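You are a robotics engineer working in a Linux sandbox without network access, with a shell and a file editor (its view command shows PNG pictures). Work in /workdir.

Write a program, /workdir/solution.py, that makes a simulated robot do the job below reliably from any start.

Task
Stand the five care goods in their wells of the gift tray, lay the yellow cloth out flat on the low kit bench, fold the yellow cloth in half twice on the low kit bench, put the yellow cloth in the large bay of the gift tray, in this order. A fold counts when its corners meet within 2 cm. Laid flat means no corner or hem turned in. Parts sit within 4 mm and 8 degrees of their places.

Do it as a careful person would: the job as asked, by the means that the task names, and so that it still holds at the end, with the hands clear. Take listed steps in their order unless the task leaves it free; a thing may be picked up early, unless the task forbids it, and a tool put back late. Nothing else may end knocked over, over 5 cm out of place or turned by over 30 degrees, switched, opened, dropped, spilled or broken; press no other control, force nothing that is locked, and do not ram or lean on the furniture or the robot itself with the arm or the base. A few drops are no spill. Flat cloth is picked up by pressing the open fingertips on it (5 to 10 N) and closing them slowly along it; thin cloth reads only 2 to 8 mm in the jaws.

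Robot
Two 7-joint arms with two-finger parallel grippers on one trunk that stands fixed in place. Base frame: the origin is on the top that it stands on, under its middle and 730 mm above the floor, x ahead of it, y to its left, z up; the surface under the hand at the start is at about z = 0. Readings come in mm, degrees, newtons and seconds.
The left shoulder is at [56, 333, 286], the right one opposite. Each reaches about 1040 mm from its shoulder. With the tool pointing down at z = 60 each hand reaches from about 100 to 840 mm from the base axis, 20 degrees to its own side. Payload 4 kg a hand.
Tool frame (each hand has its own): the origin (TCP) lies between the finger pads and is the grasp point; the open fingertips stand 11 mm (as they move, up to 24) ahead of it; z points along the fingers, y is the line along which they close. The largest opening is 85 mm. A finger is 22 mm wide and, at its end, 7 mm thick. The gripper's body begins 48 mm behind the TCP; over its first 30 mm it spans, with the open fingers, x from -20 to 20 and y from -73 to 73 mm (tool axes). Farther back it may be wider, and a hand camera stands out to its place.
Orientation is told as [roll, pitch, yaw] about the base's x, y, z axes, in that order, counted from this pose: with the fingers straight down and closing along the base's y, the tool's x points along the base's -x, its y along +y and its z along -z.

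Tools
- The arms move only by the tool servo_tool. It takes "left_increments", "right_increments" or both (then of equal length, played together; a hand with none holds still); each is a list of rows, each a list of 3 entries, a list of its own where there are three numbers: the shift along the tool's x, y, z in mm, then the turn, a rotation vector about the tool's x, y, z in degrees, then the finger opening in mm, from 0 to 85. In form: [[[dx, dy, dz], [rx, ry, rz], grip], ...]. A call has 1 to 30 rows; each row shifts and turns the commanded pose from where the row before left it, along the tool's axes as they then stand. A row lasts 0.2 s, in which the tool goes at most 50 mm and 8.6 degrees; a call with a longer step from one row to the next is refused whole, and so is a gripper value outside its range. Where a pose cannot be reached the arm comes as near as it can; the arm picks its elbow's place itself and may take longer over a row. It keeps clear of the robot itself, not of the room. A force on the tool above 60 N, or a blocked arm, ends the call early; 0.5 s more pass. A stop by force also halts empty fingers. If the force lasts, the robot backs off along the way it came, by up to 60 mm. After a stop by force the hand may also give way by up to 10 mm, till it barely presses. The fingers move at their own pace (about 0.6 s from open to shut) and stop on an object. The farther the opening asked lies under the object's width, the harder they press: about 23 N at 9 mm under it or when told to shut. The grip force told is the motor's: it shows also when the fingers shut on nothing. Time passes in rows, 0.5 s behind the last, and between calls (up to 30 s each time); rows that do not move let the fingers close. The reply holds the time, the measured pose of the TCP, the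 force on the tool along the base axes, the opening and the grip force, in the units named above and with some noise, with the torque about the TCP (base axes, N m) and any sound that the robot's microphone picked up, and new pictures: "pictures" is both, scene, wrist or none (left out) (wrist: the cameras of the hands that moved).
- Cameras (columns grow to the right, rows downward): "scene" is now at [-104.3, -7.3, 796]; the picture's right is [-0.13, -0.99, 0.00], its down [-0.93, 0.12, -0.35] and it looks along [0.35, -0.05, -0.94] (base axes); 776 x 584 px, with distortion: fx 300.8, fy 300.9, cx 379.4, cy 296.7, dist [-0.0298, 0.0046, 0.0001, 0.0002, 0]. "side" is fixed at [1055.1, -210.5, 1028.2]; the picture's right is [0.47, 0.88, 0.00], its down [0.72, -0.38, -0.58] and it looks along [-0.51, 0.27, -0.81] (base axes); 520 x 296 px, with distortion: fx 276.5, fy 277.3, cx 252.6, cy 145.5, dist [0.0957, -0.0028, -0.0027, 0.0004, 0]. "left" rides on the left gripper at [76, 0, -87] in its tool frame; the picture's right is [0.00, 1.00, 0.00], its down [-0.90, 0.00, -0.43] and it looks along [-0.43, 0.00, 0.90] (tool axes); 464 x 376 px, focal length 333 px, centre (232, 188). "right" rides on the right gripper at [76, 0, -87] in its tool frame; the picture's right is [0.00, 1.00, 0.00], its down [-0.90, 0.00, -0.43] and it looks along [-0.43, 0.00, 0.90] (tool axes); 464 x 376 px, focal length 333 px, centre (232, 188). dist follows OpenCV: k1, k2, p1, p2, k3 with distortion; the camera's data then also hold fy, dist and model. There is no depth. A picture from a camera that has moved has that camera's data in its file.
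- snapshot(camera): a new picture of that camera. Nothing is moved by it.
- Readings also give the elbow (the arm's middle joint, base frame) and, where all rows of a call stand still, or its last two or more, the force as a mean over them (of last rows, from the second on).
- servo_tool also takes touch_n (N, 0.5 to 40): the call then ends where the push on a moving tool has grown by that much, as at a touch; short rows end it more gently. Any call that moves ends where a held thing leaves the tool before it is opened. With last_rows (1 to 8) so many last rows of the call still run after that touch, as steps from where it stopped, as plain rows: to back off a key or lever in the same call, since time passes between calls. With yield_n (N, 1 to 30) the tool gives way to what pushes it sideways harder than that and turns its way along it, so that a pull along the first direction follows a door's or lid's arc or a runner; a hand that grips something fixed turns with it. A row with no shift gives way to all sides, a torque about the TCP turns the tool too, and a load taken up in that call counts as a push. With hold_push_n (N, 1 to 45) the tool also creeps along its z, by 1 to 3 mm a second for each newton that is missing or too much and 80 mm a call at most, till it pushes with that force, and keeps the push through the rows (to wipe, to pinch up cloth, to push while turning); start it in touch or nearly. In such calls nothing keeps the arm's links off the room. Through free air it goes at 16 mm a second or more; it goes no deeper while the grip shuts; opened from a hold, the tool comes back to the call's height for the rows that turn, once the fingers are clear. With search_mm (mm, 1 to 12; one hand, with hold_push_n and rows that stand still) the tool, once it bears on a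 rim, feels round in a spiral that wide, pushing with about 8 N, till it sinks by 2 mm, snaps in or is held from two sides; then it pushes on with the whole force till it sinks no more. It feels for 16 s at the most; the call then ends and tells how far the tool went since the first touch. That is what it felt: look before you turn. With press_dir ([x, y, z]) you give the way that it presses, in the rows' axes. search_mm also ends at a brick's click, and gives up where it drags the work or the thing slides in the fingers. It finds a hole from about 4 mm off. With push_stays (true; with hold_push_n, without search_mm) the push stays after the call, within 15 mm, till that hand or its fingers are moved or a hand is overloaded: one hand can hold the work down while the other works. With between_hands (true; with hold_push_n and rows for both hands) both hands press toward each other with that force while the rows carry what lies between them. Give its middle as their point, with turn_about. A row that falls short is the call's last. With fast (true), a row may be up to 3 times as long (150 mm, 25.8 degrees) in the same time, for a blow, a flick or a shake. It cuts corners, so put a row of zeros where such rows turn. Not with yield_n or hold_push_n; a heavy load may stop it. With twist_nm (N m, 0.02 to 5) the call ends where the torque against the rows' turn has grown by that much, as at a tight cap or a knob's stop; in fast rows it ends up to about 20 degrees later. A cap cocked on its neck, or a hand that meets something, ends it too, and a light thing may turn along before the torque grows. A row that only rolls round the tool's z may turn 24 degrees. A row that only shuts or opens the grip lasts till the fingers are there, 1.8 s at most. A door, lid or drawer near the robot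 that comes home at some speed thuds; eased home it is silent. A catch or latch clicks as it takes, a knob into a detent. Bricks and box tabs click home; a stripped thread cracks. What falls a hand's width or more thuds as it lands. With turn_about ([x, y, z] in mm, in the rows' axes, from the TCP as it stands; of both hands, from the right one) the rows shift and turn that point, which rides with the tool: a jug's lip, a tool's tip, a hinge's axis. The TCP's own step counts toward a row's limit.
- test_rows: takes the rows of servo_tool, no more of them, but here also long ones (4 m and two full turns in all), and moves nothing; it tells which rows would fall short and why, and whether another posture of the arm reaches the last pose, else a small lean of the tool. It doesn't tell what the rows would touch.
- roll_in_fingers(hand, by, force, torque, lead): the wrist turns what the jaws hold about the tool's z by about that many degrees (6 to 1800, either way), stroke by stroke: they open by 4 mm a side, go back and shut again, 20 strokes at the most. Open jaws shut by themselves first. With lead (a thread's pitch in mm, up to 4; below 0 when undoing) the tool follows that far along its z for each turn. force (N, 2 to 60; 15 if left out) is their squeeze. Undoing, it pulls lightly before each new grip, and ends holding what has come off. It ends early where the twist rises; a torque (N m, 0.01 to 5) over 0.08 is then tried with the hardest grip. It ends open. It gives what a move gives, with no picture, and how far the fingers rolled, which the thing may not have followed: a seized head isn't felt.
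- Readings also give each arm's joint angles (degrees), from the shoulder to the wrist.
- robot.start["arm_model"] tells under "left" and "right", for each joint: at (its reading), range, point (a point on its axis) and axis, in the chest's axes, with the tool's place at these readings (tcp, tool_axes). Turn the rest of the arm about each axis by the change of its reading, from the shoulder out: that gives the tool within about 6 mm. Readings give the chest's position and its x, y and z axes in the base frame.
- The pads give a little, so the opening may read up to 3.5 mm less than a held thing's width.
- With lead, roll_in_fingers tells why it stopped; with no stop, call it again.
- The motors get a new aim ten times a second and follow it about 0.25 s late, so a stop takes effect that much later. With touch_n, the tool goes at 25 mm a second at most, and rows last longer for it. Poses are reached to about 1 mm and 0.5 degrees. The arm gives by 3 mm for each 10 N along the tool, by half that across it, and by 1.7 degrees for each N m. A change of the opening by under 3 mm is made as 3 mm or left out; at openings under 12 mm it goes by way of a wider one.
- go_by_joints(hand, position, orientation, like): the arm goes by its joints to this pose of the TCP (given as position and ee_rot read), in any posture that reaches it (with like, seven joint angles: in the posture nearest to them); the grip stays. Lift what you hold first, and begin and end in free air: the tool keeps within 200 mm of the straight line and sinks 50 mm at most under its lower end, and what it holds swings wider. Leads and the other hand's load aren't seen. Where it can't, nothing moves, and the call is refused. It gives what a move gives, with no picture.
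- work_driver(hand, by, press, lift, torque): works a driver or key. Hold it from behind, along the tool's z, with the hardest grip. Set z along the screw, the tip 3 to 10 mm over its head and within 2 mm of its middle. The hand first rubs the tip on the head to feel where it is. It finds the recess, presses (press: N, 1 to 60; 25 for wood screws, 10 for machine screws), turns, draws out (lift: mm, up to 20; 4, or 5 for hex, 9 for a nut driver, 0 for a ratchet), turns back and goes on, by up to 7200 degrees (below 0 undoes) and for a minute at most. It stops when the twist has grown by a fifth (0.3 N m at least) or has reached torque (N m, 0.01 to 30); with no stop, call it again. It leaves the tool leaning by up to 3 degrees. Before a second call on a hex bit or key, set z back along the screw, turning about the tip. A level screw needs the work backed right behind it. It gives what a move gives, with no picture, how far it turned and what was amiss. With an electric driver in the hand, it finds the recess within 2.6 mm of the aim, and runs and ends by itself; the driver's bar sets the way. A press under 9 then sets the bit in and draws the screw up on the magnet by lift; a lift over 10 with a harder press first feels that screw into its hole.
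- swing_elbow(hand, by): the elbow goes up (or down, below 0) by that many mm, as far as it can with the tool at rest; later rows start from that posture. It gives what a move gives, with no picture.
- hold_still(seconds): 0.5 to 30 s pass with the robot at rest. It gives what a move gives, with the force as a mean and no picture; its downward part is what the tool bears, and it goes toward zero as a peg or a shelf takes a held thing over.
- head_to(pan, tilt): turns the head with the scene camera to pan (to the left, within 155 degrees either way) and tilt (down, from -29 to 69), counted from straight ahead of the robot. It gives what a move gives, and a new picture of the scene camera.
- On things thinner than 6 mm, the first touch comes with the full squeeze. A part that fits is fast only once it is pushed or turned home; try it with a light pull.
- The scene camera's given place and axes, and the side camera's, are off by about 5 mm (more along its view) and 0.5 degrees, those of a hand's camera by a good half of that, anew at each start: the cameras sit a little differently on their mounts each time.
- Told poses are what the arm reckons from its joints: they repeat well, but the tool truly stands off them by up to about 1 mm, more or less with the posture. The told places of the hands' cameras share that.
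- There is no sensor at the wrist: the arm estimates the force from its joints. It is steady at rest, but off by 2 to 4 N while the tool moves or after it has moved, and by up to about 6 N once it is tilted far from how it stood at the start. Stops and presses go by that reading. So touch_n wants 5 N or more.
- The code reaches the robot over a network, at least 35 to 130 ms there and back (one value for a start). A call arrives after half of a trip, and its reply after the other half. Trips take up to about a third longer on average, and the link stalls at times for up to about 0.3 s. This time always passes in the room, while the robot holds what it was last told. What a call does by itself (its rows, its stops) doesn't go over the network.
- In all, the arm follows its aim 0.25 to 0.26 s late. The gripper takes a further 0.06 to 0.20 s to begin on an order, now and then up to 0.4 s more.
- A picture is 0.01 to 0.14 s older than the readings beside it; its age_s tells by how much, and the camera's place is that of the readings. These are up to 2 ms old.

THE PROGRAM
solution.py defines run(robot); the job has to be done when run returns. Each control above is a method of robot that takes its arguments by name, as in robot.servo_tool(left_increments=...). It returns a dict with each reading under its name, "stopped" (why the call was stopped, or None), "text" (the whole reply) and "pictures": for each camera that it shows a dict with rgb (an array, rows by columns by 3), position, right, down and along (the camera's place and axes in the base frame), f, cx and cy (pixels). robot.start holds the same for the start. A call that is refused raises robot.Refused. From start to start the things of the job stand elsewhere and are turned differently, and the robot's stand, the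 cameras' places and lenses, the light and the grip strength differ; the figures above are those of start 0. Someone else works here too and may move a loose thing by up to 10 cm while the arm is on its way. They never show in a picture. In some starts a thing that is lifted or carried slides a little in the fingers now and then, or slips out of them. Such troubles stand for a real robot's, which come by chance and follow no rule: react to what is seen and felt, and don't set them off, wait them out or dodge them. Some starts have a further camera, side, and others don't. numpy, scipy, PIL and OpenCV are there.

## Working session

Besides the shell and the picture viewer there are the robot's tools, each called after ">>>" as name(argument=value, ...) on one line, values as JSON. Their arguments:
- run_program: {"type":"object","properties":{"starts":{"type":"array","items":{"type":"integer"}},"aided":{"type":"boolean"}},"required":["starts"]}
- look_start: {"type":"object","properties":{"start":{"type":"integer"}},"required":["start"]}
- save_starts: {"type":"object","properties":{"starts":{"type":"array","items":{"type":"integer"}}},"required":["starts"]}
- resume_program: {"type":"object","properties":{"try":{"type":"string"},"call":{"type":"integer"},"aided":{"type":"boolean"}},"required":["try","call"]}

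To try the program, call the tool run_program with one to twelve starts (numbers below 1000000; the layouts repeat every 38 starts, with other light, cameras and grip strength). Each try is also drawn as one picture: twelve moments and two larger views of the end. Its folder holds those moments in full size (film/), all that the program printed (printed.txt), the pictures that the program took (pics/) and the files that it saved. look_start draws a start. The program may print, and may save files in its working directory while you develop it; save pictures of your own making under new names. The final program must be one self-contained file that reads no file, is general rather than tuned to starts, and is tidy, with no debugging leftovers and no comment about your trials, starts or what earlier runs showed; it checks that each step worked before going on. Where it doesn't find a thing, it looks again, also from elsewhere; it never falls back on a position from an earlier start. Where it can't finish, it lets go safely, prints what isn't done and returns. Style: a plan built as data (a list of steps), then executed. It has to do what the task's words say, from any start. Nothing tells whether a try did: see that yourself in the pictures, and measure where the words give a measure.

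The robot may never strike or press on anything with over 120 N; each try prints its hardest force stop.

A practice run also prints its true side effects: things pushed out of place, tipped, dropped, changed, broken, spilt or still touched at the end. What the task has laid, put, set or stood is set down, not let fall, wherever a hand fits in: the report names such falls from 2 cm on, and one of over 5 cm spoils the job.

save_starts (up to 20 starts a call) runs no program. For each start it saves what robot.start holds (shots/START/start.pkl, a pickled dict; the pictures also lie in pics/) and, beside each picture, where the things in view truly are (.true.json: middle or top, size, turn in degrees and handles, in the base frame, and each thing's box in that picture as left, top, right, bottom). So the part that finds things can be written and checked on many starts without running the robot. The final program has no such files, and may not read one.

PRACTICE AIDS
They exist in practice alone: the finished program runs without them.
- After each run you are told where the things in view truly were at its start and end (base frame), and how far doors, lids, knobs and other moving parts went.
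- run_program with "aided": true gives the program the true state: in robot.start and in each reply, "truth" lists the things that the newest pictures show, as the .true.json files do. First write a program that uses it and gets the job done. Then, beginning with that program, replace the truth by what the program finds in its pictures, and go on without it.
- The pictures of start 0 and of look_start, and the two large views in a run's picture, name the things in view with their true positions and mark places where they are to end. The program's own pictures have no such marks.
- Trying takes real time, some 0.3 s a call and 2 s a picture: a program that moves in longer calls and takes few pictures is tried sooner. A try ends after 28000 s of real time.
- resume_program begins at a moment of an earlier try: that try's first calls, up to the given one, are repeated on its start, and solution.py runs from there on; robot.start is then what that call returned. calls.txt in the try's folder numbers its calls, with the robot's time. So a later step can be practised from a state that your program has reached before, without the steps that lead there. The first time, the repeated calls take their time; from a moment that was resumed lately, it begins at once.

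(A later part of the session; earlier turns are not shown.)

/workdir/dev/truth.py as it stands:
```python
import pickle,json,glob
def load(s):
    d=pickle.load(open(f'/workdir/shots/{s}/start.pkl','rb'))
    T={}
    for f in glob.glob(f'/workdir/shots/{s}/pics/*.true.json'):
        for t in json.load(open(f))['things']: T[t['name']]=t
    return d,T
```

```bash
cd /workdir/dev; cat sheet.py; sed -n 1,330p cloth.py
```

```text
# ---------------------------------------------------------------- seeing the cloth

SIDE = 295.0


class Tip(namedtuple('Tip', 'index point sides worth')):
    """A point of the outline with the ways of its two sides; its worth is the chance that it is a bare, flat corner."""

    def inner(self, depth):
        return self.point + depth * unit(sum(self.sides))


def left_of(v):
    return np.array([-v[1], v[0]])


def fit_line(points):
    """A point on the line through these points, its direction (first to last) and their spread about it."""
    middle = points.mean(0)
    _, spread, axes = np.linalg.svd(points - middle, full_matrices=False)
    return middle, axes[0] * math.copysign(1, axes[0] @ (points[-1] - points[0])), spread[1] / math.sqrt(len(points))


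def meeting(a, b):
    return a[0] + a[1] * ((b[0] - a[0]) @ left_of(b[1])) / (a[1] @ left_of(b[1]) + 1e-9)


def relief(views, chart, levels):
    """For each point of the chart, the height at which the grain in the pictures agrees best."""
    grains, scores = [], []
    for view in views:
        grain = np.log(view.rgb[..., :2].sum(-1) + 8)
        grain = cv2.GaussianBlur(grain, (0, 0), 0.8) - cv2.GaussianBlur(grain, (0, 0), 3)
        grains.append(grain / np.sqrt(cv2.GaussianBlur(grain * grain, (0, 0), 3) + 0.004 ** 2) * view.clear)
    for z in levels:
        laid = []
        for view, grain in zip(views, grains):
            lens = np.column_stack([np.diag([*view.focal, 0])[:, :2], [*view.centre, 1]])
            plane = np.column_stack([[0, chart.step, 0], [chart.step, 0, 0], at(chart.origin, z) - view.eye])
            laid.append(cv2.warpPerspective(grain, lens @ view.axes @ plane, chart.points.shape[:2], flags=cv2.INTER_LINEAR | cv2.WARP_INVERSE_MAP))
        own = sum(grain * grain for grain in laid)
        scores.append(cv2.GaussianBlur(sum(laid) ** 2 - own, (0, 0), 3.5) / (cv2.GaussianBlur(own, (0, 0), 3.5) + 0.05))
    scores = np.array(scores)
    best = scores[1:-1].argmax(0) + 1
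    a, b, c = (np.take_along_axis(scores, (best + k)[None], 0)[0] for k in (-1, 0, 1))
    return np.interp(best + np.clip(0.5 * (a - c) / np.minimum(a - 2 * b + c, -1e-6), -1, 1), np.arange(len(levels)), levels)


def cloth_in(view):
    """The chance of cloth at each pixel, with the pale sheen on its ridges filled in."""
    chance = view.colour('cloth')
    disc = cv2.getStructuringElement(cv2.MORPH_ELLIPSE, (11, 11))
    closed = cv2.morphologyEx(((chance > 0.4) | (view.clear == 0)).astype(np.uint8), cv2.MORPH_CLOSE, disc)
    pale = (view.tint[..., 2] > 0.1) & (view.tint[..., 1] < 0.17)
    patches = cv2.findContours((closed | pale) * view.clear, cv2.RETR_EXTERNAL, cv2.CHAIN_APPROX_NONE)[0]
    return np.maximum(chance, cv2.erode(cv2.fillPoly(0 * closed, patches, 1), np.ones((5, 5))))


def tip_height(views, corner, outward):
    """How high the very tip of a corner stands, from its parallax; None unless two of the views show it."""
    chart, tips, slopes = Chart(corner, 40, 0, 0.5), [], []
    for view in views:
        patch = largest_patch(sample(view.colour('cloth'), view.project(chart.points)) > 0.5)
        ring = chart.place(patch) if patch is not None else np.zeros((1, 2))
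        far = (ring - corner) @ outward
        tip = ring[far > far.max() - 1.5].mean(0)
        if -32 < far.max() < 30 and view.shows(view.project(np.array([at(tip + 3 * d, 0) for d in circle(8)]))).all():
            tips.append(tip @ outward)
            slopes.append((tip - view.eye[:2]) @ outward / view.eye[2])
    return np.polyfit(slopes, tips, 1)[0] + 1 if len(tips) > 1 and np.ptp(slopes) > 0.2 else None


class Sheet:
    """The cloth as it lies: the outline that all the pictures agree on, anticlockwise, and the tips on it."""
    STEP = 2.0

    def __init__(self, views, middle, floor=0):
        self.views, self.floor, self.chart = views, floor, Chart(middle, 300, floor + 2, 1.25)
        yellow, shown = 1.0, False
        for view in views:
            uv = view.project(self.chart.points)
            yellow = np.minimum(yellow, np.where(view.shows(uv), sample(cloth_in(view), uv), 1))
            shown |= view.shows(uv)
        mask = cv2.morphologyEx(((yellow > 0.4) & shown).astype(np.uint8), cv2.MORPH_CLOSE, np.ones((3, 3)))
        patch = largest_patch(mask)
        self.share = 0 if patch is None else cv2.contourArea(patch) * self.chart.step ** 2 / SIDE ** 2
        if self.share < 0.04:
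            return
        self.mask = cv2.fillPoly(0 * mask, [patch], 1)
        self.middle = self.chart.points[self.mask > 0].mean(0)[:2]
        self.whole = bool(shown[cv2.dilate(self.mask, np.ones((9, 9))) > 0].all())
        ring = self.chart.place(patch)
        ring = ring[::-1] if cv2.contourArea(ring.astype(np.float32), True) < 0 else ring
        ring = sum(np.roll(ring, k, 0) for k in (-1, 0, 1)) / 3
        along = np.concatenate([[0], np.cumsum(np.linalg.norm(np.diff(ring, axis=0), axis=1))])
        self.ring = np.column_stack([np.interp(np.arange(0, along[-1], self.STEP), along, c) for c in ring.T])
        self.tips = sorted(self.find_tips(), key=lambda tip: -tip.worth)

    def stretch(self, index, start, end):
        """The outline from start to end millimetres on from one of its points."""
        steps = np.arange(0, abs(end - start) + 1, self.STEP) * math.copysign(1, end - start) + start
        return self.ring[(index + np.rint(steps / self.STEP).astype(int)) % len(self.ring)]

    def height(self):
        """The height of each point of the chart over what the cloth lies on."""
        height = relief(self.views, self.chart, self.floor + np.arange(-6, 52, 1.5))
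        beside = cv2.dilate(self.mask, np.ones((31, 31))) > cv2.dilate(self.mask, np.ones((13, 13)))
        return height - np.clip(np.median(height[beside]), self.floor - 3, self.floor + 3)

    def near(self, xy, radius):
        """The part of the chart that is cloth and lies within radius of a point."""
        return (np.linalg.norm(self.chart.points[..., :2] - xy, axis=-1) < radius) & (self.mask > 0)

    def partner(self, tip, far):
        """A stand-in for the next corner: it continues the edge as that runs so far along the outline from a tip."""
        middle, along, _ = fit_line(self.stretch(tip.index, 0.88 * far, 1.12 * far))
        return Tip((tip.index + int(far / self.STEP)) % len(self.ring), middle + 50 * along, [-along, -along], 0)

    def outside(self, xy):
        return -cv2.pointPolygonTest(self.ring.astype(np.float32), tuple(map(float, xy)), True)

    def find_tips(self):
        ahead, behind = (np.roll(self.ring, k, 0) - self.ring for k in (-8, 8))
        turned = np.degrees(np.arctan2(behind[:, 1] * ahead[:, 0] - behind[:, 0] * ahead[:, 1], (ahead * behind).sum(1))) % 360
        for index in np.flatnonzero((turned < 140) & (turned <= np.min([np.roll(turned, k) for k in range(-7, 8)], 0))):
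            lines = [fit_line(self.stretch(index, sign * 5, sign * 38)) for sign in (1, -1)]
            point = meeting(*lines)
            blunt = np.linalg.norm(self.stretch(index, -10, 10) - point, axis=1).min()
            point = point if blunt < 8 else self.ring[index]
            skew, rough = abs(angle_between(lines[0][1], lines[1][1]) - 88), max(lines[0][2], lines[1][2])
            low, high = np.median(self.height[self.near(point, 22)]), np.percentile(self.height[self.near(point, 45)], 75)
            doubt = 0.07 * skew + 0.7 * rough + 0.25 * max(low, 2) + 0.1 * max(high, 2) - 4.6
            log('   tip', point, round(skew), rough, low, high, round(100 / (1 + math.exp(doubt))))
            yield Tip(index, point, [line[1] for line in lines], 1 / (1 + math.exp(doubt)))

    def corners(self):
        """The corners, anticlockwise, of the four straight lines that fit the outline best."""
        box = cv2.boxPoints(cv2.minAreaRect(self.ring.astype(np.float32))).astype(float)
        box = box[::-1] if cv2.contourArea(box.astype(np.float32), True) < 0 else box
        for _ in range(3):
            sides = [(a, unit(b - a), np.linalg.norm(b - a)) for a, b in zip(box, np.roll(box, -1, 0))]
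            nearest = np.argmin([np.abs((self.ring - a) @ left_of(along)) for a, along, _ in sides], 0)
            lines = []
            for k, (a, along, length) in enumerate(sides):
                points = self.ring[(nearest == k) & (np.abs((self.ring - a) @ along - length / 2) < 0.42 * length)]
                lines.append(fit_line(points) if len(points) > 5 else (a, along))
            box = np.array([meeting(lines[k - 1], lines[k]) for k in range(4)])
        return box

    def flaw(self, corner):
        """How high the cloth stands near a corner."""
        near = self.near(corner, 60) & (cv2.erode(self.mask, np.ones((5, 5))) > 0)
        return np.percentile(self.height[near], 90) if near.any() else 99

    def blunt(self, corner):
        """How far the outline falls short of a corner."""
        return np.linalg.norm(self.ring - corner, axis=1).min()

    def misfit(self, length, width):
        """How far the outline is from a rectangle of this size, in millimetres."""
        sides = np.linalg.norm(self.corners - np.roll(self.corners, -1, 0), axis=1)
        sizes = min(np.abs(sides - np.tile(size, 2)).max() for size in ((length, width), (width, length)))
        missing = max(map(self.blunt, self.corners))
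        quad = self.corners.astype(np.float32)
        astray = max(abs(cv2.pointPolygonTest(quad, tuple(point), True)) for point in self.ring[::3])
        return sizes, missing, astray


# ---------------------------------------------------------------- handling the cloth

# xy is where the fingers meet. If anchored, the finger that lies toward `across` stays where it was set down.
Pinch = namedtuple('Pinch', 'xy across width anchored')
# length is what hangs under the fingers; gap is what the hands are drawn apart to, turning in line with each other.
# grip is how the cloth is taken: 'pinch' for the top layer, 'gather' for two layers, 'nip' for a raised edge.
Hold = namedtuple('Hold', 'pinches forward length gap lean splay grip tilt', defaults=(None, 0, 0, 'pinch', 0))
# Where cloth is laid: its middle, the height there, the headings it may be drawn along, how far it is dragged, what it is lifted over.
Spot = namedtuple('Spot', 'centre floor angles drags over lean', defaults=(0, None, (150, 100, 60), 0, 0))
Stance = namedtuple('Stance', 'centre angle gap z lean twist', defaults=(0,))
Plan = namedtuple('Plan', 'carry pinches pick lift lay')
SIGN = {'left': 1, 'right': -1}
SKIM = 4.5
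BOTH_HANDS = np.array([395.0, -45.0, 0.0])


def leaning(toward, angle):
    """The turn that moves the hand's body toward a direction."""
    return turn(angle * at(left_of(toward), 0))


def hem_pinch(tip, side, width, inset):
    along = tip.sides[side]
    return Pinch(tip.point + (width + 9) * along + inset * (1, -1)[side] * left_of(along), heading(along), width, True)


def blend(a, b, count):
    return [Stance(*(u + (v - u) * (k + 1) / count for u, v in zip(a, b))) for k in range(count)]


class Carry:
    """One or two hands that hold the cloth, as a pair; a stance's angle is the heading from the right to the left one."""

    def __init__(self, yaws, twists, forward, splay):
        self.hands, self.yaws, self.twists, self.forward, self.splay = list(yaws), yaws, twists, forward, splay

    def pose(self, hand, stance):
        out = SIGN[hand] * way(stance.angle)
        yaw = stance.angle + self.yaws[hand] + (stance.twist - 1) * self.twists[hand]
        R = leaning(way(stance.angle + self.forward), stance.lean) @ leaning(out, self.splay) @ rpy(0, 0, yaw)
        return at(stance.centre + out * stance.gap / 2, stance.z) - tip_length(0) * R[:, 2], R

    def paths(self, stances):
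        return {hand: [self.pose(hand, stance) for stance in stances] for hand in self.hands}


class Handler:
    """Looks at the cloth, draws it along the bench, picks it up and lays it down."""

    def __init__(self, arms, bench):
        self.arms, self.bench = arms, bench
        self.where, self.centre, self.misses = None, None, 0

    def choose_place(self):
        """Picks the free part of the bench that both hands reach."""
        self.where, self.bench.heap = self.bench.heap and self.bench.heap.p[:2], None
        grid = Chart(BOTH_HANDS[:2], 120, 0, 5).points.reshape(-1, 3)
        self.centre = grid[(np.minimum(self.room(grid), 230) - 0.6 * np.linalg.norm(grid - BOTH_HANDS, axis=1)).argmax(), :2]
        return self.room(at(self.centre, 0)[None])[0] > SIDE / 4

    def room(self, points):
        """How far points on the bench lie from its edges, the things on it and the robot's own feet."""
        feet = [np.linalg.norm(points[:, :2] - foot[:2], axis=1) - 110 for foot in (*self.arms.shoulder.values(), np.zeros(2))]
        return np.min([self.bench.top.inset(points), *feet] + [solid.distance(points) for solid in self.bench.solids()], 0)

    def ground(self, xy):
        """The height of what lies under a place."""
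        levels = np.arange(0, 100, 1.0)
        filled = np.min([solid.distance(np.array([at(xy, z) for z in levels])) for solid in self.bench.solids()], 0) < 0.5
        return levels[filled].max(initial=0)

    def park(self, hand):
        arms = self.arms
        p, home = arms.pose(hand)[0], (arms.shoulder[hand] + [280, SIGN[hand] * 240, -60], rpy(0, 0, 180 + 30 * SIGN[hand]))
        if np.linalg.norm(p - home[0]) > 20:
            arms.go({hand: [(at(p, max(p[2], 135)),), (*home, 85)]})
        if np.linalg.norm(arms.pose(hand)[0] - home[0]) > 40:
            log('PARK by joints')
            arms.go_by_joints(hand, *home)
        arms.straighten(hand)

    def clear_hands(self):
        """Opens the fingers, low down if they hold something, and takes both hands out of the way."""
        arms = self.arms
        for hand in HANDS:
            p = arms.pose(hand)[0]
            if arms.grip[hand] == 0 and self.holding([hand]):
                arms.go({hand: [(at(p, 12),)]}, step=5, touch_n=6)
                arms.go({hand: [(None, None, min(arms.width(hand) + 20, 85)), (None,)]})
        for hand in HANDS:
            self.park(hand)
        return all(arms.pose(hand)[0][2] > 120 for hand in HANDS)

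    def glance(self, pan):
        """Where the head camera sees the cloth, or None."""
        self.arms.now = self.arms.robot.head_to(pan=pan, tilt=62)
        self.bench.note_heap([View(self.arms.now['pictures']['scene'])], self.bench.top.p, 720)
        heap, self.bench.heap = self.bench.heap, None
        return heap and heap.p[:2]

    def see(self, distance=420, floor=0):
        """Finds the cloth and takes its outline."""
        self.park('right')
        for pan in (0, 0, 25, -25, 50):
            where = self.glance(pan) if self.where is None else self.where
            if where is None:
                continue
            log('  SEE', where)
            sheet = Sheet(self.bench.look(at(where, floor), distance, 15, (-115, 0, 115)), where, floor)
            keep(self.arms, self.bench, sheet, where)
            self.where = sheet.middle if sheet.share > 0.04 else None
            if self.where is not None and np.linalg.norm(sheet.middle - where) < (90 if sheet.whole else 30):
                log('SHEET', int(100 * sheet.share), sheet.middle, oc(self.arms))
                return sheet
        return None

    def route(self, carry, pick, angle, hold, spot, drag):
        """The stances that lift the cloth till it hangs, and those that then lay it down by drawing it forward."""
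        forward, length = way(angle + carry.forward), hold.length
        start, gap = spot.centre - forward * (length / 2 + drag + 15 * bool(hold.gap)), hold.gap or pick.gap * (1.005 if hold.grip == 'gather' else 1.015)
        low = pick._replace(z=45 if hold.gap else min(length + 25, 280), lean=pick.lean * (hold.grip != 'nip'))
        profile = ((0, length + 35, 0), (5, length + 10, 0), (0.6 * drag + 15, length - 24, 0.1),
                   (length + drag - 40, 30, 0.8), (length + drag, 6 + 0.25 * hold.lean, 1))
        lay = [Stance(start + s * forward, angle, gap, spot.floor + z, spot.lean + (hold.lean - spot.lean) * share) for s, z, share in profile]
        high = lay[0]._replace(centre=start if spot.over or not gap else spot.centre, gap=gap - 15 * bool(hold.gap), z=length + 35 + spot.over)
        lift = blend(low, high, 2 + int(abs(angle - pick.angle) / 20) + 2 * bool(spot.over))
        if spot.over:
            lift = [stance._replace(z=min(2 * stance.z - low.z, high.z)) for stance in lift]
        return [low] + lift, lay

    def margin(self, carry, stances, hold, spot):
        """How much room the arms and the laid cloth have on a route; below 0 it can't be taken."""
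        arms, paths, worst = self.arms, carry.paths(stances), 30
        for hand, poses in paths.items():
            rolls = np.unwrap([arms.posture(hand, *pose).roll for pose in poses], period=360)
            worst = min(worst, 162 - np.abs(rolls).max(), *(arms.ease(hand, *pose, passing=True) for pose in poses))
            if worst < 0:
                return worst
            worst = min(worst, 20 + clearance(hand_balls(16 if hold.grip == 'nip' else 40, 0), poses, self.bench.solids()).min() * 5)
        if len(paths) == 2:
            worst = min(worst, *(3 * arms.apart(*poses) for poses in zip(paths['left'], paths['right'])))
        end, forward = stances[-1], way(stances[-1].angle + carry.forward)
        cloth = [at(end.centre - back * forward + side * (end.gap / 2 + 30) * way(end.angle), 0)
                 for back in np.linspace(-20, hold.length + 30, 5) for side in (-1, 0, 1)]
        if spot.floor:
            return min(worst, *(np.linalg.norm(stance.centre - arms.shoulder['left'][:2]) / 2 - 57 for stance in stances))
        return min(worst, self.room(np.array(cloth)).min() / 2 + 3)

    def plan(self, hold, spot):
        """Chooses the hands, how they are turned and which way the cloth is laid: (worth, Plan or None)."""
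        best, pair = (0, None), len(hold.pinches) == 2
        orders = [dict(zip(order, hold.pinches)) for order in itertools.permutations(HANDS, len(hold.pinches))]
        for pinches in orders:
            places = np.array([pinches[hand].xy for hand in HANDS if hand in pinches])
            angle = 90 + wrap(heading(places[0] - places[-1]) - 90) if pair else hold.forward
            if pair and abs(angle - 90) > 115:
                continue
            pick = Stance(places.mean(0), angle, np.linalg.norm(places[0] - places[-1]), self.ground(places[0]) + 0.2 * hold.tilt, hold.tilt, 1)
            twists = {h: wrap(p.across - angle - 180 * (h == 'left')) * bool(hold.gap) for h, p in pinches.items()}
            forwards = (90, -90) if hold.forward is None else (math.copysign(90, wrap(hold.forward - angle)) * pair,)
            for forward, *flips in itertools.product(forwards, *[(90, -90)] * len(pinches)):
                carry = Carry({h: p.across + flip - angle for (h, p), flip in zip(pinches.items(), flips)}, twists, forward, hold.splay)
                if any(self.arms.ease(hand, *carry.pose(hand, pick)) < 0 for hand in pinches):
                    continue
                ends = [a - forward + k for a in spot.angles or range(0, 360, 15) for k in (-360, 0, 360)]
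                ends = [end for end in ends if (abs(end - 90) <= 90 if pair else abs(end - angle) < 270)]
                for end, drag in itertools.product(sorted(ends, key=lambda end: abs(end - angle)), spot.drags):
                    bias = (1 if 'left' in pinches else 0.5) / (1 + abs(end - angle) / 200) * drag
                    if 10 * bias > best[0]:
                        lift, lay = self.route(carry, pick, end, hold, spot, drag)
                        worth = bias * min(self.margin(carry, [pick] + lift + lay, hold, spot), 10)
                        best = (worth, Plan(carry, pinches, pick, lift, lay)) if worth > best[0] else best
        log('  plan', best[0], best[1] and [list(best[1][1]), round(best[1][2].angle), round(best[1][4][0].angle), best[1][0].forward, round(np.linalg.norm(best[1][4][0].centre-best[1][4][-1].centre)-hold.length)])
        return best

    def touch(self, hands):
        self.arms.go({h: [(at(self.arms.pose(h)[0], 10),)] for h in hands}, step=4, touch_n=6)

    def slide_fingers(self, widths, anchors, force):
        """Slides the pressing fingertips to new openings; an anchor is the side of the finger that keeps its place."""
        rows = {}
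        for hand, width in widths.items():
            before = self.arms.grip[hand]
            steps = [before] + [before + (width - before) * share for share in (0, 0.3, 0.6, 1, 1)]
            rows[hand] = [[[0, anchors[hand] * (a - b) / 2, tip_length(a) - tip_length(b)], [0, 0, 0], b] for a, b in zip(steps, steps[1:])]
        self.arms.play(rows, hold_push_n=force)

    def take(self, plan, anchors, hold, top):
        """Takes hold of the cloth, coming down from the height top, and lifts it a little; true if the grip is sound."""
        arms, (carry, pinches, pick) = self.arms, plan[:3]

        def over(hand, z):
            p, R = carry.pose(hand, pick)
            return p - z * R[:, 2] - anchors[hand] * pinches[hand].width / 2 * R[:, 1] * [1, 1, -1], R, pinches[hand].width
        for hand in HANDS:
            if hand not in pinches:
                self.park(hand)
                continue
            p, R, width = over(hand, top + 65)
            here = arms.pose(hand)[0]
            aside = at(-way(pick.angle) * max(0, 220 - pick.gap), 0) * (hand == 'right' and len(pinches) == 2)
            arms.go({hand: [(at(here, max(here[2], 135)),), (p + aside, R, width), (p,)]})
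        for z in (top + 4, top):
            arms.go({h: [over(h, z), (None,)] for h in pinches}, step=25)
        if hold.grip == 'gather':
            loose, closed = pinches
            self.gather(plan, closed, 15, 2)
            arms.go({closed: [carry.pose(closed, pick._replace(z=SKIM + 15, gap=pick.gap - 2))]}, step=10)
            self.gather(plan, loose, 28, 6)
            if WATCH: stage(arms, 'shut', 'wrist', pinches)
            if not 2.3 < arms.width(loose) < 7:
                return False
        else:
            self.touch(pinches)
            self.nip(plan) if hold.grip == 'nip' else self.slide_fingers(dict.fromkeys(pinches, 0), anchors, 8)
        arms.go(carry.paths([pick._replace(z=pick.z + 45)]), step=15)
        return self.holding(pinches, 2.2 - 0.3 * self.misses if hold.grip == 'nip' else 0.5)

    def gather(self, plan, hand, part, over):
        """Pushes two layers up into a tent, then shuts on it without pressing, so that the lower one isn't held back."""
        arms = self.arms
        self.touch([hand])
        z0 = arms.pose(hand)[0][2]  #DBG
        self.slide_fingers({hand: part}, {hand: 0}, 9)
        if WATCH and hand == plan.carry.hands[0]: stage(arms, 'pressed', 'wrist', plan.pinches)
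        grazing = raised(arms.pose(hand), over)
        zs = [arms.pose(hand)[0][2] - z0]  #DBG
        for by in (4, 0):
            arms.go({hand: [raised(grazing, by)]})
            zs.append(arms.pose(hand)[0][2] - grazing[0][2])  #DBG
        log('  graze', z0, np.array(zs), arms.width(hand))
        if WATCH and hand == plan.carry.hands[0]: stage(arms, 'part', 'wrist', plan.pinches)
        arms.go({hand: [(None, None, w) for w in np.linspace(part, 0, 2 + part // 7)] + [(None,)]})

    def nip(self, plan):
        """Shuts leaning fingers on a raised edge; the lower one skims the bench, the upper one comes straight down."""
        arms, hand = self.arms, plan.carry.hands[0]
        arms.go({hand: [raised(arms.pose(hand), 2.5)]})
        (p, R), width = arms.pose(hand), arms.grip[hand]
        step = R[:, 1] * [1, 1, -1] * np.sign(R[2, 1])
        arms.go({hand: [(p + step * (width - max(w, 4)) / 2 - UP, R, w) for w in np.linspace(width, 0, 7)] + [(None,)]})

    def holding(self, hands, thickness=0.5):
        return all(self.arms.width(hand) > thickness for hand in hands)

    def let_go(self, plan, anchors, pressing, lifted=True, pulls=None):
        """Opens the fingers, either smoothing the pinched ridge out or just over the cloth, and draws the hands back."""
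        arms, hands = self.arms, plan.carry.hands
        if pressing:
            if not lifted:
                arms.go(plan.carry.paths([plan.pick._replace(z=plan.pick.z + SKIM)]), step=10)
            self.touch(hands)
            self.slide_fingers({h: plan.pinches[h].width + 4 for h in hands}, anchors, 6)
            if pulls:
                arms.go({h: [(None,), (arms.pose(h)[0] + pulls[h],)] for h in hands}, step=5, hold_push_n=6)
        else:
            arms.go({h: [(None,) if lifted else raised(plan.carry.pose(h, plan.pick), 4), (None, None, 26), (None,)] for h in hands}, step=15)
        end = plan.lay[-1] if lifted else plan.pick
        arms.go({h: [backed(arms.pose(h), 20), (at(arms.pose(h)[0], 100), plan.carry.pose(h, end._replace(lean=end.lean / 3))[1])] for h in hands}, step=25)
        if len(hands) == 2:
            (p, _), (q, _) = map(arms.pose, HANDS)
            arms.go({'right': [(q + unit(q - p) * max(0, 230 - np.linalg.norm(q - p)),)]})

    def relay(self, hold, spot, plan, top=14):
        """Picks the cloth up, lets it hang and lays it down; true if it stayed in the fingers."""
        arms, (carry, pinches, pick, lift, lay) = self.arms, plan
        anchors = {h: p.anchored * np.sign(carry.pose(h, pick)[1][:2, 1] @ way(p.across)) for h, p in pinches.items()}
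        log(' HOLD', 1, [np.round(p.xy).tolist() for p in hold.pinches]); log('  plan', list(pinches), round(pick.angle), round(lay[0].angle), carry.forward)
        if not self.take(plan, anchors, hold, top):
            show(arms, '  MISSED', pinches)
            self.misses += 1
            self.let_go(plan, anchors, hold.grip != 'nip', False)
            return False
        self.misses = 0
        arms.go(carry.paths(lift), step=25)
        if hold.gap and self.holding(pinches):
            arms.go(carry.paths([lift[-1]._replace(gap=hold.gap)]), step=2.5, touch_n=7)
            lay = [stance._replace(gap=np.linalg.norm(arms.pose('left')[0] - arms.pose('right')[0])) for stance in lay]
            # The corners dangle under the outer fingers; landing inward sweeps them out.
            lay[-1:] = [lay[-1]._replace(z=21)] * 2 + [lay[-1]._replace(z=z, gap=lay[-1].gap - slack) for z, slack in ((16, 4), (11, 12), (5, 20))]
        show(arms, '  up', pinches)
        for _ in range(3):
            if not arms.go(carry.paths(lay[:1] * 3 + lay[1:]), step=25):
                break
        show(arms, '  laid', pinches)
        held = self.holding(pinches)
        pulls = {h: at(28 * way(lay[0].angle + carry.forward) + 10 * SIGN[h] * way(lay[0].angle), 0) for h in pinches if hold.gap}
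        self.let_go(plan, anchors, not hold.lean and not spot.floor, pulls=pulls)
        self.where = spot.centre
        return held

    def tow_path(self, sheet, xy):
        """A curve along which a point of the cloth draws the rest after it to the free middle of the bench."""
        t = np.linspace(0, 1, 13)[:, None, None]
        vias = Chart((xy + self.centre) / 2, 320, 0, 40).points[..., :2].reshape(-1, 2)
        ends = self.centre + 165 * circle(18)
        paths = (1 - t) ** 2 * xy + 2 * t * (1 - t) * np.repeat(vias, len(ends), 0) + t ** 2 * np.tile(ends, (len(vias), 1))
        trail = [np.tile(sheet.middle, (paths.shape[1], 1))]
        for points in paths[1:]:
            lag = np.linalg.norm(points - trail[-1], axis=1, keepdims=True)
            trail.append(points + (trail[-1] - points) * np.minimum(1, max(150, np.linalg.norm(xy - sheet.middle)) / lag))
        lead = paths - trail
        lags, angles = np.linalg.norm(lead, axis=-1), np.degrees(np.unwrap(np.arctan2(lead[..., 1], lead[..., 0]), axis=0))
        hand, cloth = (self.room(np.pad(np.reshape(p, (-1, 2)), ((0, 0), (0, 1)))).reshape(lags.shape) for p in (paths, trail))
        length = np.linalg.norm(np.diff(paths, axis=0), axis=-1).sum(0)
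        worth = (np.minimum(cloth, 190).mean(0) - 0.7 * np.linalg.norm(trail[-1] - self.centre, axis=1) - 0.15 * np.abs(length - 620)
                 - 400 * np.maximum(0.85 - lags.min(0) / lags[0], 0) - 5 * np.maximum(70 - hand[2:].min(0), 0))
        for k in np.argsort(-worth)[:400:4]:
            yield paths[:, k], angles[:, k]

    def tow(self, tip, paths):
        """Presses on a corner and draws it along the first of the paths that an arm can follow."""
        arms, outward = self.arms, heading(-sum(tip.sides))
        for (points, angles), hand, flip in itertools.product(paths, HANDS, (0, 180)):
            yaws = outward + flip + angles - angles[0] + np.linspace(0, 1, len(angles)) * wrap(angles[0] - outward)
            poses = [(at(xy, 25), rpy(0, 0, yaw)) for xy, yaw in zip(points, yaws)]
            if (min(arms.ease(hand, *pose) for pose in poses) > 1 and clearance(hand_balls(22, 22), poses, self.bench.solids()).min() > 0
                    and np.abs(np.diff([arms.posture(hand, *pose).roll for pose in poses])).max() < 180):
                break
        else:
            return False
        log(' HOLD', 1, np.round(points[::3]).tolist()); log('  plan tow', hand, angles[[0, -1]])
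        self.park(HANDS[hand == 'left'])
        here = arms.pose(hand)[0]
        arms.go({hand: [(at(here, max(here[2], 135)),), (at(points[0], 110), poses[0][1], 22), (at(points[0], 42),), (None,)]})
        self.touch([hand])
        arms.go({hand: [(at(p, arms.pose(hand)[0][2]), R) for p, R in poses[:1] + poses]}, step=16, angle=6, hold_push_n=7)
        show(arms, '  towed', [hand])
```

```bash
cd /workdir/dev; sed -n 330,640p cloth.py; cat t50.py mock.py
```

```text
        show(arms, '  towed', [hand])
        arms.go({hand: [raised(arms.pose(hand), 15), raised(arms.pose(hand), 90)]}, step=25)
        self.where = points[-1] - 150 * way(angles[-1])
        return True

    def strokes(self, lines, width, floor=0):
        """For lines (start, way, length), the hands to draw along them and their poses at both ends; None if out of reach."""
        arms, options = self.arms, []

        def stroke(hand, line, flip):
            start, along, length = line
            away = start - arms.shoulder[hand][:2]
            lean = np.interp(np.linalg.norm(away), (150, 280), (28, 0))
            R = leaning(unit(away), lean) @ rpy(0, 0, heading(away) + 2 * flip if lean else heading(along) + flip + 90)
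            return [(at(start + far * along, floor + 14 + 0.1 * lean) - tip_length(width) * R[:, 2], R) for far in (0, length)]
        for hands, *flips in itertools.product(itertools.permutations(HANDS, len(lines)), *[range(0, 360, 90)] * len(lines)):
            strokes = dict(zip(hands, map(stroke, hands, lines, flips)))
            room = min(clearance(hand_balls(width, width), [raised(pose, -9) for pose in poses], self.bench.solids()).min() for poses in strokes.values())
            apart = arms.apart(*(strokes[h][0] for h in HANDS)) / 2 if len(hands) == 2 else 99
            ease = min(*(arms.ease(h, *pose) for h in hands for pose in strokes[h]), apart, 10 * room)
            options.append((min(ease, 10 - 3 * bool(flips[0] % 180)) + ease / 100, strokes))
        ease, strokes = max(options, key=lambda option: option[0])
        log(' HOLD', 1, np.round([l[0] for l in lines]).tolist()); log('  plan wipe', ease)
        return strokes if ease > 1 else None

    def wipe(self, lines, width=0, floor=0, held=False):
        """Presses and draws the hands along their lines; if held, the second holds the cloth fast and the first only grazes it."""
        arms, strokes = self.arms, self.strokes(lines, width, floor)
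        if not strokes:
            return False
        for hand in sorted(HANDS, key=strokes.__contains__):
            if hand not in strokes:
                self.park(hand)
                continue
            here, (p, R) = arms.pose(hand)[0], strokes[hand][0]
            arms.go({hand: [(at(here, max(here[2], 135)),), (at(p, 135), R, width), (p + 12 * UP,)]})
        arms.go({h: poses[:1] for h, poses in strokes.items()}, step=12)
        shifts = {h: poses[1][0] - poses[0][0] for h, poses in strokes.items()}
        if held:
            hand, holder = strokes
            self.press(holder, 18, push_stays=True)
            self.press(hand, 6)
            p = arms.pose(hand)[0] + 4 * UP
            arms.go({hand: [(p,), (None,), (p + shifts[hand],)]}, step=4)
            show(arms, '  grazed', strokes)
            arms.go({hand: [(None,)] * 18}, hold_push_n=7)
        else:
            self.touch(strokes)
            arms.go({h: [(None,), (None,), (arms.pose(h)[0] + shifts[h],)] + [(None,)] * 15 * bool(floor) for h in strokes}, step=3, hold_push_n=7)
        show(arms, '  wiped', strokes)
        arms.go({h: [raised(arms.pose(h), 9), (None, None, 22), raised(arms.pose(h), 20), raised(arms.pose(h), 110)] for h in strokes}, step=25)
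        return True

    def press(self, hand, force, **options):
        self.touch([hand])
        self.arms.go({hand: [(None,)] * 5}, hold_push_n=force, **options)


def middles_of(corners):
    return (corners + np.roll(corners, 1, 0)) / 2


class Folder(Handler):
    """Lays the cloth flat, folds it and puts it in the tray."""
    # How far inside the loose edge and how wide the tries at the second fold pinch.
    GATHERS = ((17.5, 46), (17.5, 44), (15.5, 44))

    def __init__(self, arms, bench):
        super().__init__(arms, bench)
        self.sheet = self.short = self.crease = self.spine = self.loose = None
        self.setbacks, self.chance = -1, np.random.default_rng(1)

    def lift_and_lay(self, hold, top, over=0):
        """Hangs the cloth from a hold and lays it in the middle of the bench; false if no arm can."""
        spot = Spot(self.centre, drags=(60,), over=over)
        plan = self.plan(hold, spot)[1]
        if plan:
            self.relay(hold, spot, plan, top)
        return bool(plan)

    def hang(self, a, b):
        """Hangs the cloth from two pinches at its edge and draws that taut, so that what is tucked in drops out."""
        gap = max(SIDE - 2 * a.width - 7, np.linalg.norm(a.xy - b.xy))
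        return self.lift_and_lay(Hold((a, b), heading(-left_of(b.xy - a.xy)), SIDE - 25, gap), 22)

    def peel(self, xy, outward):
        """Hangs the cloth from one place of its top layer."""
        tilt = np.interp(np.linalg.norm(xy - self.arms.shoulder['left'][:2]), (150, 250), (20, 0))
        away = heading(xy - self.arms.shoulder['left'][:2]) if tilt else heading(outward)
        return self.lift_and_lay(Hold((Pinch(xy, away + 90, 36, False),), away, 1.25 * SIDE, tilt=tilt), 40, 15)

    def draw_out(self, sheet, tip):
        return self.tow(tip, self.tow_path(sheet, tip.inner(27)))

    def iron(self, sheet, corner):
        """Holds the cloth down with one hand and strokes a corner out with the other."""
        out, reach = unit(corner - sheet.middle), min(2 * sheet.blunt(corner) + 25, 110)
        return any(self.wipe([(corner - reach * out, out, reach - 7), (corner - (reach + far) * out, -out, 0)], held=True) for far in (170, 220, 270))

    def square(self, sheet, allowed):
        """Pulls the shorter diagonal of a skewed cloth out; false if it needs none or can't be reached."""
        a, b = min(sheet.corners[::2], sheet.corners[1::2], key=lambda ends: np.linalg.norm(ends[0] - ends[1]))
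        lack = math.sqrt(2) * SIDE - np.linalg.norm(a - b)
        log('  lack', lack)
        self.short = unit(b - a) if self.short is None else self.short
        out = unit(b - a)
        return lack > allowed and self.wipe([(b - 30 * out, out, lack / 2 + 2), (a + 30 * out, -out, lack / 2 + 2)], 22)

    def moves(self, sheet, stalled, tows):
        """What may open the cloth further: (merit, place, action)."""
        doubled = sheet.share < 0.6 and (stalled or self.loose is not None)
        grasp = ((38, 8), (36, 5), (42, 11))[stalled % 3] if doubled else ((44, 13), (50, 15), (48, 14))[stalled % 3]
        cloth, count = sheet.chart.points[sheet.mask > 0][:, :2], len(sheet.ring)
        pairs = list(itertools.permutations(sheet.tips, 2))
        pairs += [(tip, sheet.partner(tip, sign * far))[::sign] for tip in sheet.tips for sign in (1, -1) for far in (205, 235)]
        for a, b in pairs:
            chord = b.point - a.point
            between = [tip for tip in sheet.tips if 0 < (tip.index - a.index) % count < (b.index - a.index) % count]
            chance = ((0.13 + a.worth ** 2) * (0.13 + b.worth ** 2) * np.prod([1 - tip.worth for tip in between])
                      * np.interp(np.mean((cloth - a.point) @ left_of(chord) < 0), (0.1, 0.45), (1, 0.1))
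                      * np.interp(np.linalg.norm(chord), (150, 170, SIDE + 10, SIDE + 30), (0, 1, 1, 0.15)))
            pinches = hem_pinch(a, 0, *grasp), hem_pinch(b, 1, *grasp)
            astray = max(sheet.outside(pinch.xy + k * pinch.width / 2 * way(pinch.across)) for pinch in pinches for k in (-1, 1))
            chance *= np.interp(astray, (-2, 6), (1, 0))
            if chance > 0.008:
                log('   pair', a.point, b.point, round(100 * chance))
                yield 1.6 * chance, (a.point + b.point) / 2, functools.partial(self.hang, *pinches)
        for tip in sheet.tips:
            yield 0.01 + (0.04 + 0.6 * tip.worth) * (tows and sheet.share < 0.55), tip.point, functools.partial(self.draw_out, sheet, tip)
            merit = (0.012 + 0.01 * tip.worth) * (100 if stalled % 6 == 5 and sheet.share < 0.85 else 1)
            yield merit, tip.point, functools.partial(self.peel, tip.inner(24), -sum(tip.sides))
        yield 0.001, sheet.middle, functools.partial(self.peel, sheet.middle, sheet.middle)

    def open_further(self, sheet, stalled, tows, tried):
        """Makes the most promising move that is in reach; places just tried count less, the folded cloth's open side more."""
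        moves = []
        for merit, place, action in self.moves(sheet, stalled, tows):
            merit *= 0.3 ** sum(np.linalg.norm(place - old) < 25 for old in tried[-3:]) * self.chance.uniform(1, 1 + 0.5 * (stalled > 1))
            moves.append((merit if self.loose is None else merit * 10 ** (unit(place - sheet.middle) @ self.loose), place, action))
        self.short = self.loose = None
        for merit, place, action in sorted(moves, key=lambda move: -move[0]):
            log('  try', action.func.__name__, round(100 * merit))
            if action():
                tried.append(place)
                return

    def curl(self, sheet, corner):
        """How high a corner's tip stands, with a closer look where the pictures don't tell."""
        out = unit(corner - sheet.middle)
        height = tip_height(sheet.views, corner, out)
        if height is None:
            height = tip_height(sheet.views + self.bench.look(at(corner, 0), 300, 22, (-115, 0, 115)), corner, out)
        log('  curl', corner, height)
        return height or 0

    def mend(self, sheet, history):
        """Strokes out a corner that is turned up, or turns the cloth over for one that stays tucked under."""
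        corner = max(sheet.corners, key=lambda corner: sheet.blunt(corner) + 0.8 * sheet.flaw(corner))
        if sheet.blunt(corner) > 14 and self.curl(sheet, corner) < 10:
            history.append('tucked')
            if 'tucked' not in history[-4:-1] or sheet.blunt(corner) > 36:
                return False
            log('  try turn_over')
            history.clear()
            return self.turn_over(sheet, corner)
        history.append('stroked')
        log('  try iron', history)
        return history[-3:] != ['stroked'] * 3 and self.iron(sheet, corner)

    def lay_flat(self):
        self.setbacks += 1
        best, stalled, stretches, tried, history = 0, 0, 0, [], []
        self.short = None
        for count in range(12):
            sheet = self.sheet = self.see()
            if not sheet:
                return False
            best, stalled = (sheet.share, 0) if sheet.share > best + 0.02 else (max(sheet.share, best - 0.03), stalled + 1)
            flaw, misfit = max(map(sheet.flaw, sheet.corners)), sheet.misfit(SIDE - 8, SIDE - 8)
            log(' misfit', np.array(misfit), np.array(list(map(sheet.flaw, sheet.corners))), stalled)
            spread = sheet.share > 0.885
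            if spread and misfit[0] < 16 + stalled and max(misfit[1:]) < 14 and flaw < 15 + 2 * stalled:
                if self.square(sheet, 9 + 6 * stretches):
                    stretches += 1
                    continue
                spread = self.first_fold(sheet, self.short) and self.bench.top.inset(np.pad(sheet.corners, ((0, 0), (0, 1)))).min() > 0
                if spread and flaw < 11 + 1.5 * stalled and misfit[1] < 8 + min(stalled + history.count('stroked'), 4):
                    return True
            if not (spread and self.mend(sheet, history)):
                self.open_further(sheet, stalled, count < 2 and not self.setbacks, tried)
                history.append('hung')
                stretches = 0
        return False

    def halvings(self, sheet, offset=0):
        """The four holds on or ahead of a middle line of the flat cloth; the part that lies forward ends underneath."""
        middles = middles_of(sheet.corners)
        for a, b in zip(middles, np.roll(middles, 2, 0)):
            line = unit(b - a)
            pinches = tuple(Pinch(p + offset * left_of(line), heading(line) + 90, 40, False) for p in (a + 14 * line, b - 14 * line))
            yield Hold(pinches, heading(line) + 90, SIDE / 2 - 10 + abs(offset), lean=25)

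    def turn_over(self, sheet, corner):
        """Lays the cloth down doubled, with most of it upside down, so that the next hang brings a corner's underside up."""
        spot = Spot(self.centre)
        options = [(*self.plan(hold, spot), hold) for hold in self.halvings(sheet, -SIDE / 4) if (corner - sheet.middle) @ way(hold.forward) < 0]
        _, plan, hold = max(options, key=lambda option: option[0])
        if plan:
            self.relay(hold, spot, plan)
            self.short, self.loose = None, -way(plan.lay[0].angle + plan.carry.forward)
        return bool(plan)

    def first_fold(self, sheet, under):
        """The hold, spot and plan for the first fold, or None; the corner toward `under` is to end inside the packet."""
        options, spot = [], Spot(self.centre, angles=(75, 105))
        for hold in self.halvings(sheet):
            worth, plan = self.plan(hold, spot)
            if plan:
                fit = under @ way(hold.forward - 45)
                options.append((min(worth, 500) + worth / 100 + 1000 * abs(fit) + 300 * fit, hold, spot, plan))
        return max(options, key=lambda option: option[0])[1:] if options else None

    def folded(self, length, floor=0):
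        """Looks at the cloth; true if its layers lie on each other as a rectangle of this length and half its side."""
        self.sheet = self.see(200 + length / 2, floor)
        if self.sheet: log(' misfit', np.array(self.sheet.misfit(length, SIDE / 2)), np.array(list(map(self.sheet.flaw, self.sheet.corners))))
        slack = self.setbacks + 4 * (length == SIDE)
        return bool(self.sheet) and all(np.less(self.sheet.misfit(length, SIDE / 2), np.array([11, 16, 13]) + slack))

    def fold_once(self):
        """Folds so that a corner that curls up is hidden; the ends of the short diagonal are the ones that curl."""
        sheet = self.sheet
        ways = [unit(corner - sheet.middle) for corner in sheet.corners]
        curls = [self.curl(sheet, corner) + 4 * abs(out @ self.short) for corner, out in zip(sheet.corners, ways)]
        hold, spot, plan = self.first_fold(sheet, ways[np.argmax(curls)])
        log('  under', np.array(curls), round(ways[np.argmax(curls)] @ way(hold.forward - 45), 1))
        self.crease = way(plan.lay[0].angle + plan.carry.forward)
        self.loose = -self.crease
        self.relay(hold, spot, plan)
        return self.folded(SIDE)

    def fold_again(self):
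        """Takes the halved cloth across its middle, with the hands back to back, and lays it down doubled."""
        for inset, width in self.GATHERS:
            corners, middles = self.sheet.corners, middles_of(self.sheet.corners)
            k = (middles @ self.crease).argmin()
            loose, crease, line = middles[k], middles[k - 2], unit(middles[k - 2] - middles[k])
            # Layers that have slid along each other lengthen the loose edge; the pinch follows the upper one.
            slid = np.clip(0.4 * (np.linalg.norm(corners[k] - corners[k - 1]) - SIDE + 3), 0, 2)
            across = heading(line) + 90
            pinches = Pinch(loose + inset * line - slid * way(across), across, width, False), Pinch(crease - 7 * line, across, 46, False)
            hold, spot = Hold(pinches, None, SIDE / 2 - 14, lean=25, splay=3, grip='gather'), Spot(self.centre)
            plan = self.plan(hold, spot)[1]
            if not plan:
                break
            if self.relay(hold, spot, plan, 24):
                self.spine = way(plan.lay[0].angle + plan.carry.forward)
                self.loose = unit(-self.spine - np.sign(line @ way(plan.pick.angle)) * way(plan.lay[0].angle))
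                return self.folded(SIDE / 2)
            if (inset, width) == self.GATHERS[-1]:
                break
            sheet = self.see(350)
            if not sheet or sheet.share < 0.4:
                break
            self.wipe([(sheet.middle + 115 * out, out, 3 + max(0, 0.49 - sheet.share) * SIDE) for out in (left_of(line), -left_of(line))], 22)
            if not self.folded(SIDE):
                break
            log('STEP fold_again retry'); log('STEP fold_once True')
        return False

    def pack(self):
        """Takes the packet by the middle of its raised spine and draws it over the rim into the bay."""
        self.bench.note_wells()
        for _ in range(3):
            p, R = self.bench.tray
            corners = Sheet(self.sheet.views, self.sheet.middle, 11).corners
            middles = middles_of(corners)
            k = (middles @ self.spine).argmax()
            inward = left_of(unit(corners[k] - corners[k - 1]))
            hold = Hold((Pinch(middles[k] + 17 * inward, heading(inward), 30, True),), heading(-inward), SIDE / 2 - 12, lean=25, grip='nip', tilt=12)
            spot = Spot((p + R @ [-6, 35, 0])[:2], Tray.FLOOR, [heading(R[:, 0])], (62,), 80, 38)
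            plan = self.plan(hold, spot)[1]
            if not plan:
                break
            if self.relay(hold, spot, plan, 10):
                self.loose = way(heading(self.loose) + heading(R[:, 0]) - heading(self.spine))
                return self.in_bay()
            if not self.folded(SIDE / 2):
                break
        return False

    def in_bay(self):
        """Pats the packet's loose corner down and checks that it lies folded within the bay."""
        neat = self.folded(SIDE / 2, Tray.FLOOR)
        if self.sheet and self.sheet.share < 0.28:
            corner = self.sheet.corners[(self.sheet.corners @ self.loose).argmax()]
            out = unit(corner - self.sheet.middle)
            if self.wipe([(corner - 14 * out, out, 0)], floor=Tray.FLOOR + 3):
                neat = self.folded(SIDE / 2, Tray.FLOOR)
        if not neat:
            return False
        p, R = self.bench.tray
        return np.abs((self.sheet.corners - p[:2]) @ R[:2, :2] - [0, 35]).max() < 102
from mock import *
sv.stage=lambda *a:np.zeros((4,3)); sv.show=lambda *a:0
sv.WATCH=False; sv.ROUNDS=1
run,i=sys.argv[1],int(sys.argv[2]); F=setup(int(run.split('start')[1])); d=sheets(run)[i]
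sv.log=lambda *a:print(*[np.round(x) if isinstance(x,(float,np.ndarray)) else x for x in a]); sh=mk(d); F.see=lambda *a:sh; print(d['truth']['own_corners']); F.lay_flat()
import os; os.makedirs('/tmp/mock',exist_ok=True)
from sv import *
import sv,time
from truth import load
class Rb:
    class Refused(Exception): pass
    def __init__(s,d): s.start=d; s.now=dict(d); s.now['stopped']=None; s.now['pictures']={}
    def servo_tool(s,touch_n=None,**k):
        n=s.now=dict(s.now)
        for h in HANDS:
            rows=k.get(h+'_increments')
            if not rows: continue
            p,R=np.array(n[h+'_position'],float),rpy(*n[h+'_ee_rot']); n['clock']+=.2*len(rows)/(1+('left_increments' in k and 'right_increments' in k))
            for d,r,g in rows:
                assert np.linalg.norm(d)<=(150 if k.get('fast') else 50) and np.linalg.norm(r)<=8.6 and 0<=g<=85,(d,r,g)
                p=p+R@d; R=R@turn(r); p[2]=max(p[2],24)
            n[h+'_position']=p.tolist(); n[h+'_ee_rot']=Rotation.from_matrix(R@DOWN).as_euler('xyz',degrees=True).tolist(); n[h+'_gripper_width']=max(g,3)
            j=list(n[h+'_joint angles']); j[6]=s.arms.posture(h,p,R).roll*SIGN[h]; n[h+'_joint angles']=j
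        return n
def setup(s):
    d,T=load(s); rb=Rb(d); arms=rb.arms=Arms(rb); b=Bench(arms); v=View(d['pictures']['scene']); b.top=find_bench(v)
    c=np.array([322,371.]) if s not in (6,18,20,31,34) else np.array([286,336.]); b.tray=at(c,0),turn([0,0,45]); b.note_heap([v],c,520)
    for k in GOODS: b.goods[k]=b.well(k)
    os.chdir('/tmp/mock'); return Folder(arms,b)
def loud(*a):
    if not a[0].startswith(('   tip','   aim','   touch','   shut')): print(*[np.round(x,1) if isinstance(x,(float,np.ndarray)) else x for x in a])
class Fake:
    def __init__(s,c,a,l,w): s.corners=np.array([c+way(a)*x*w/2+way(a+90)*y*l/2 for x,y in ((1,1),(-1,1),(-1,-1),(1,-1))]); s.middle=c
    def misfit(s,*a): return 0,0,0
    def flaw(s,c): return 0
```

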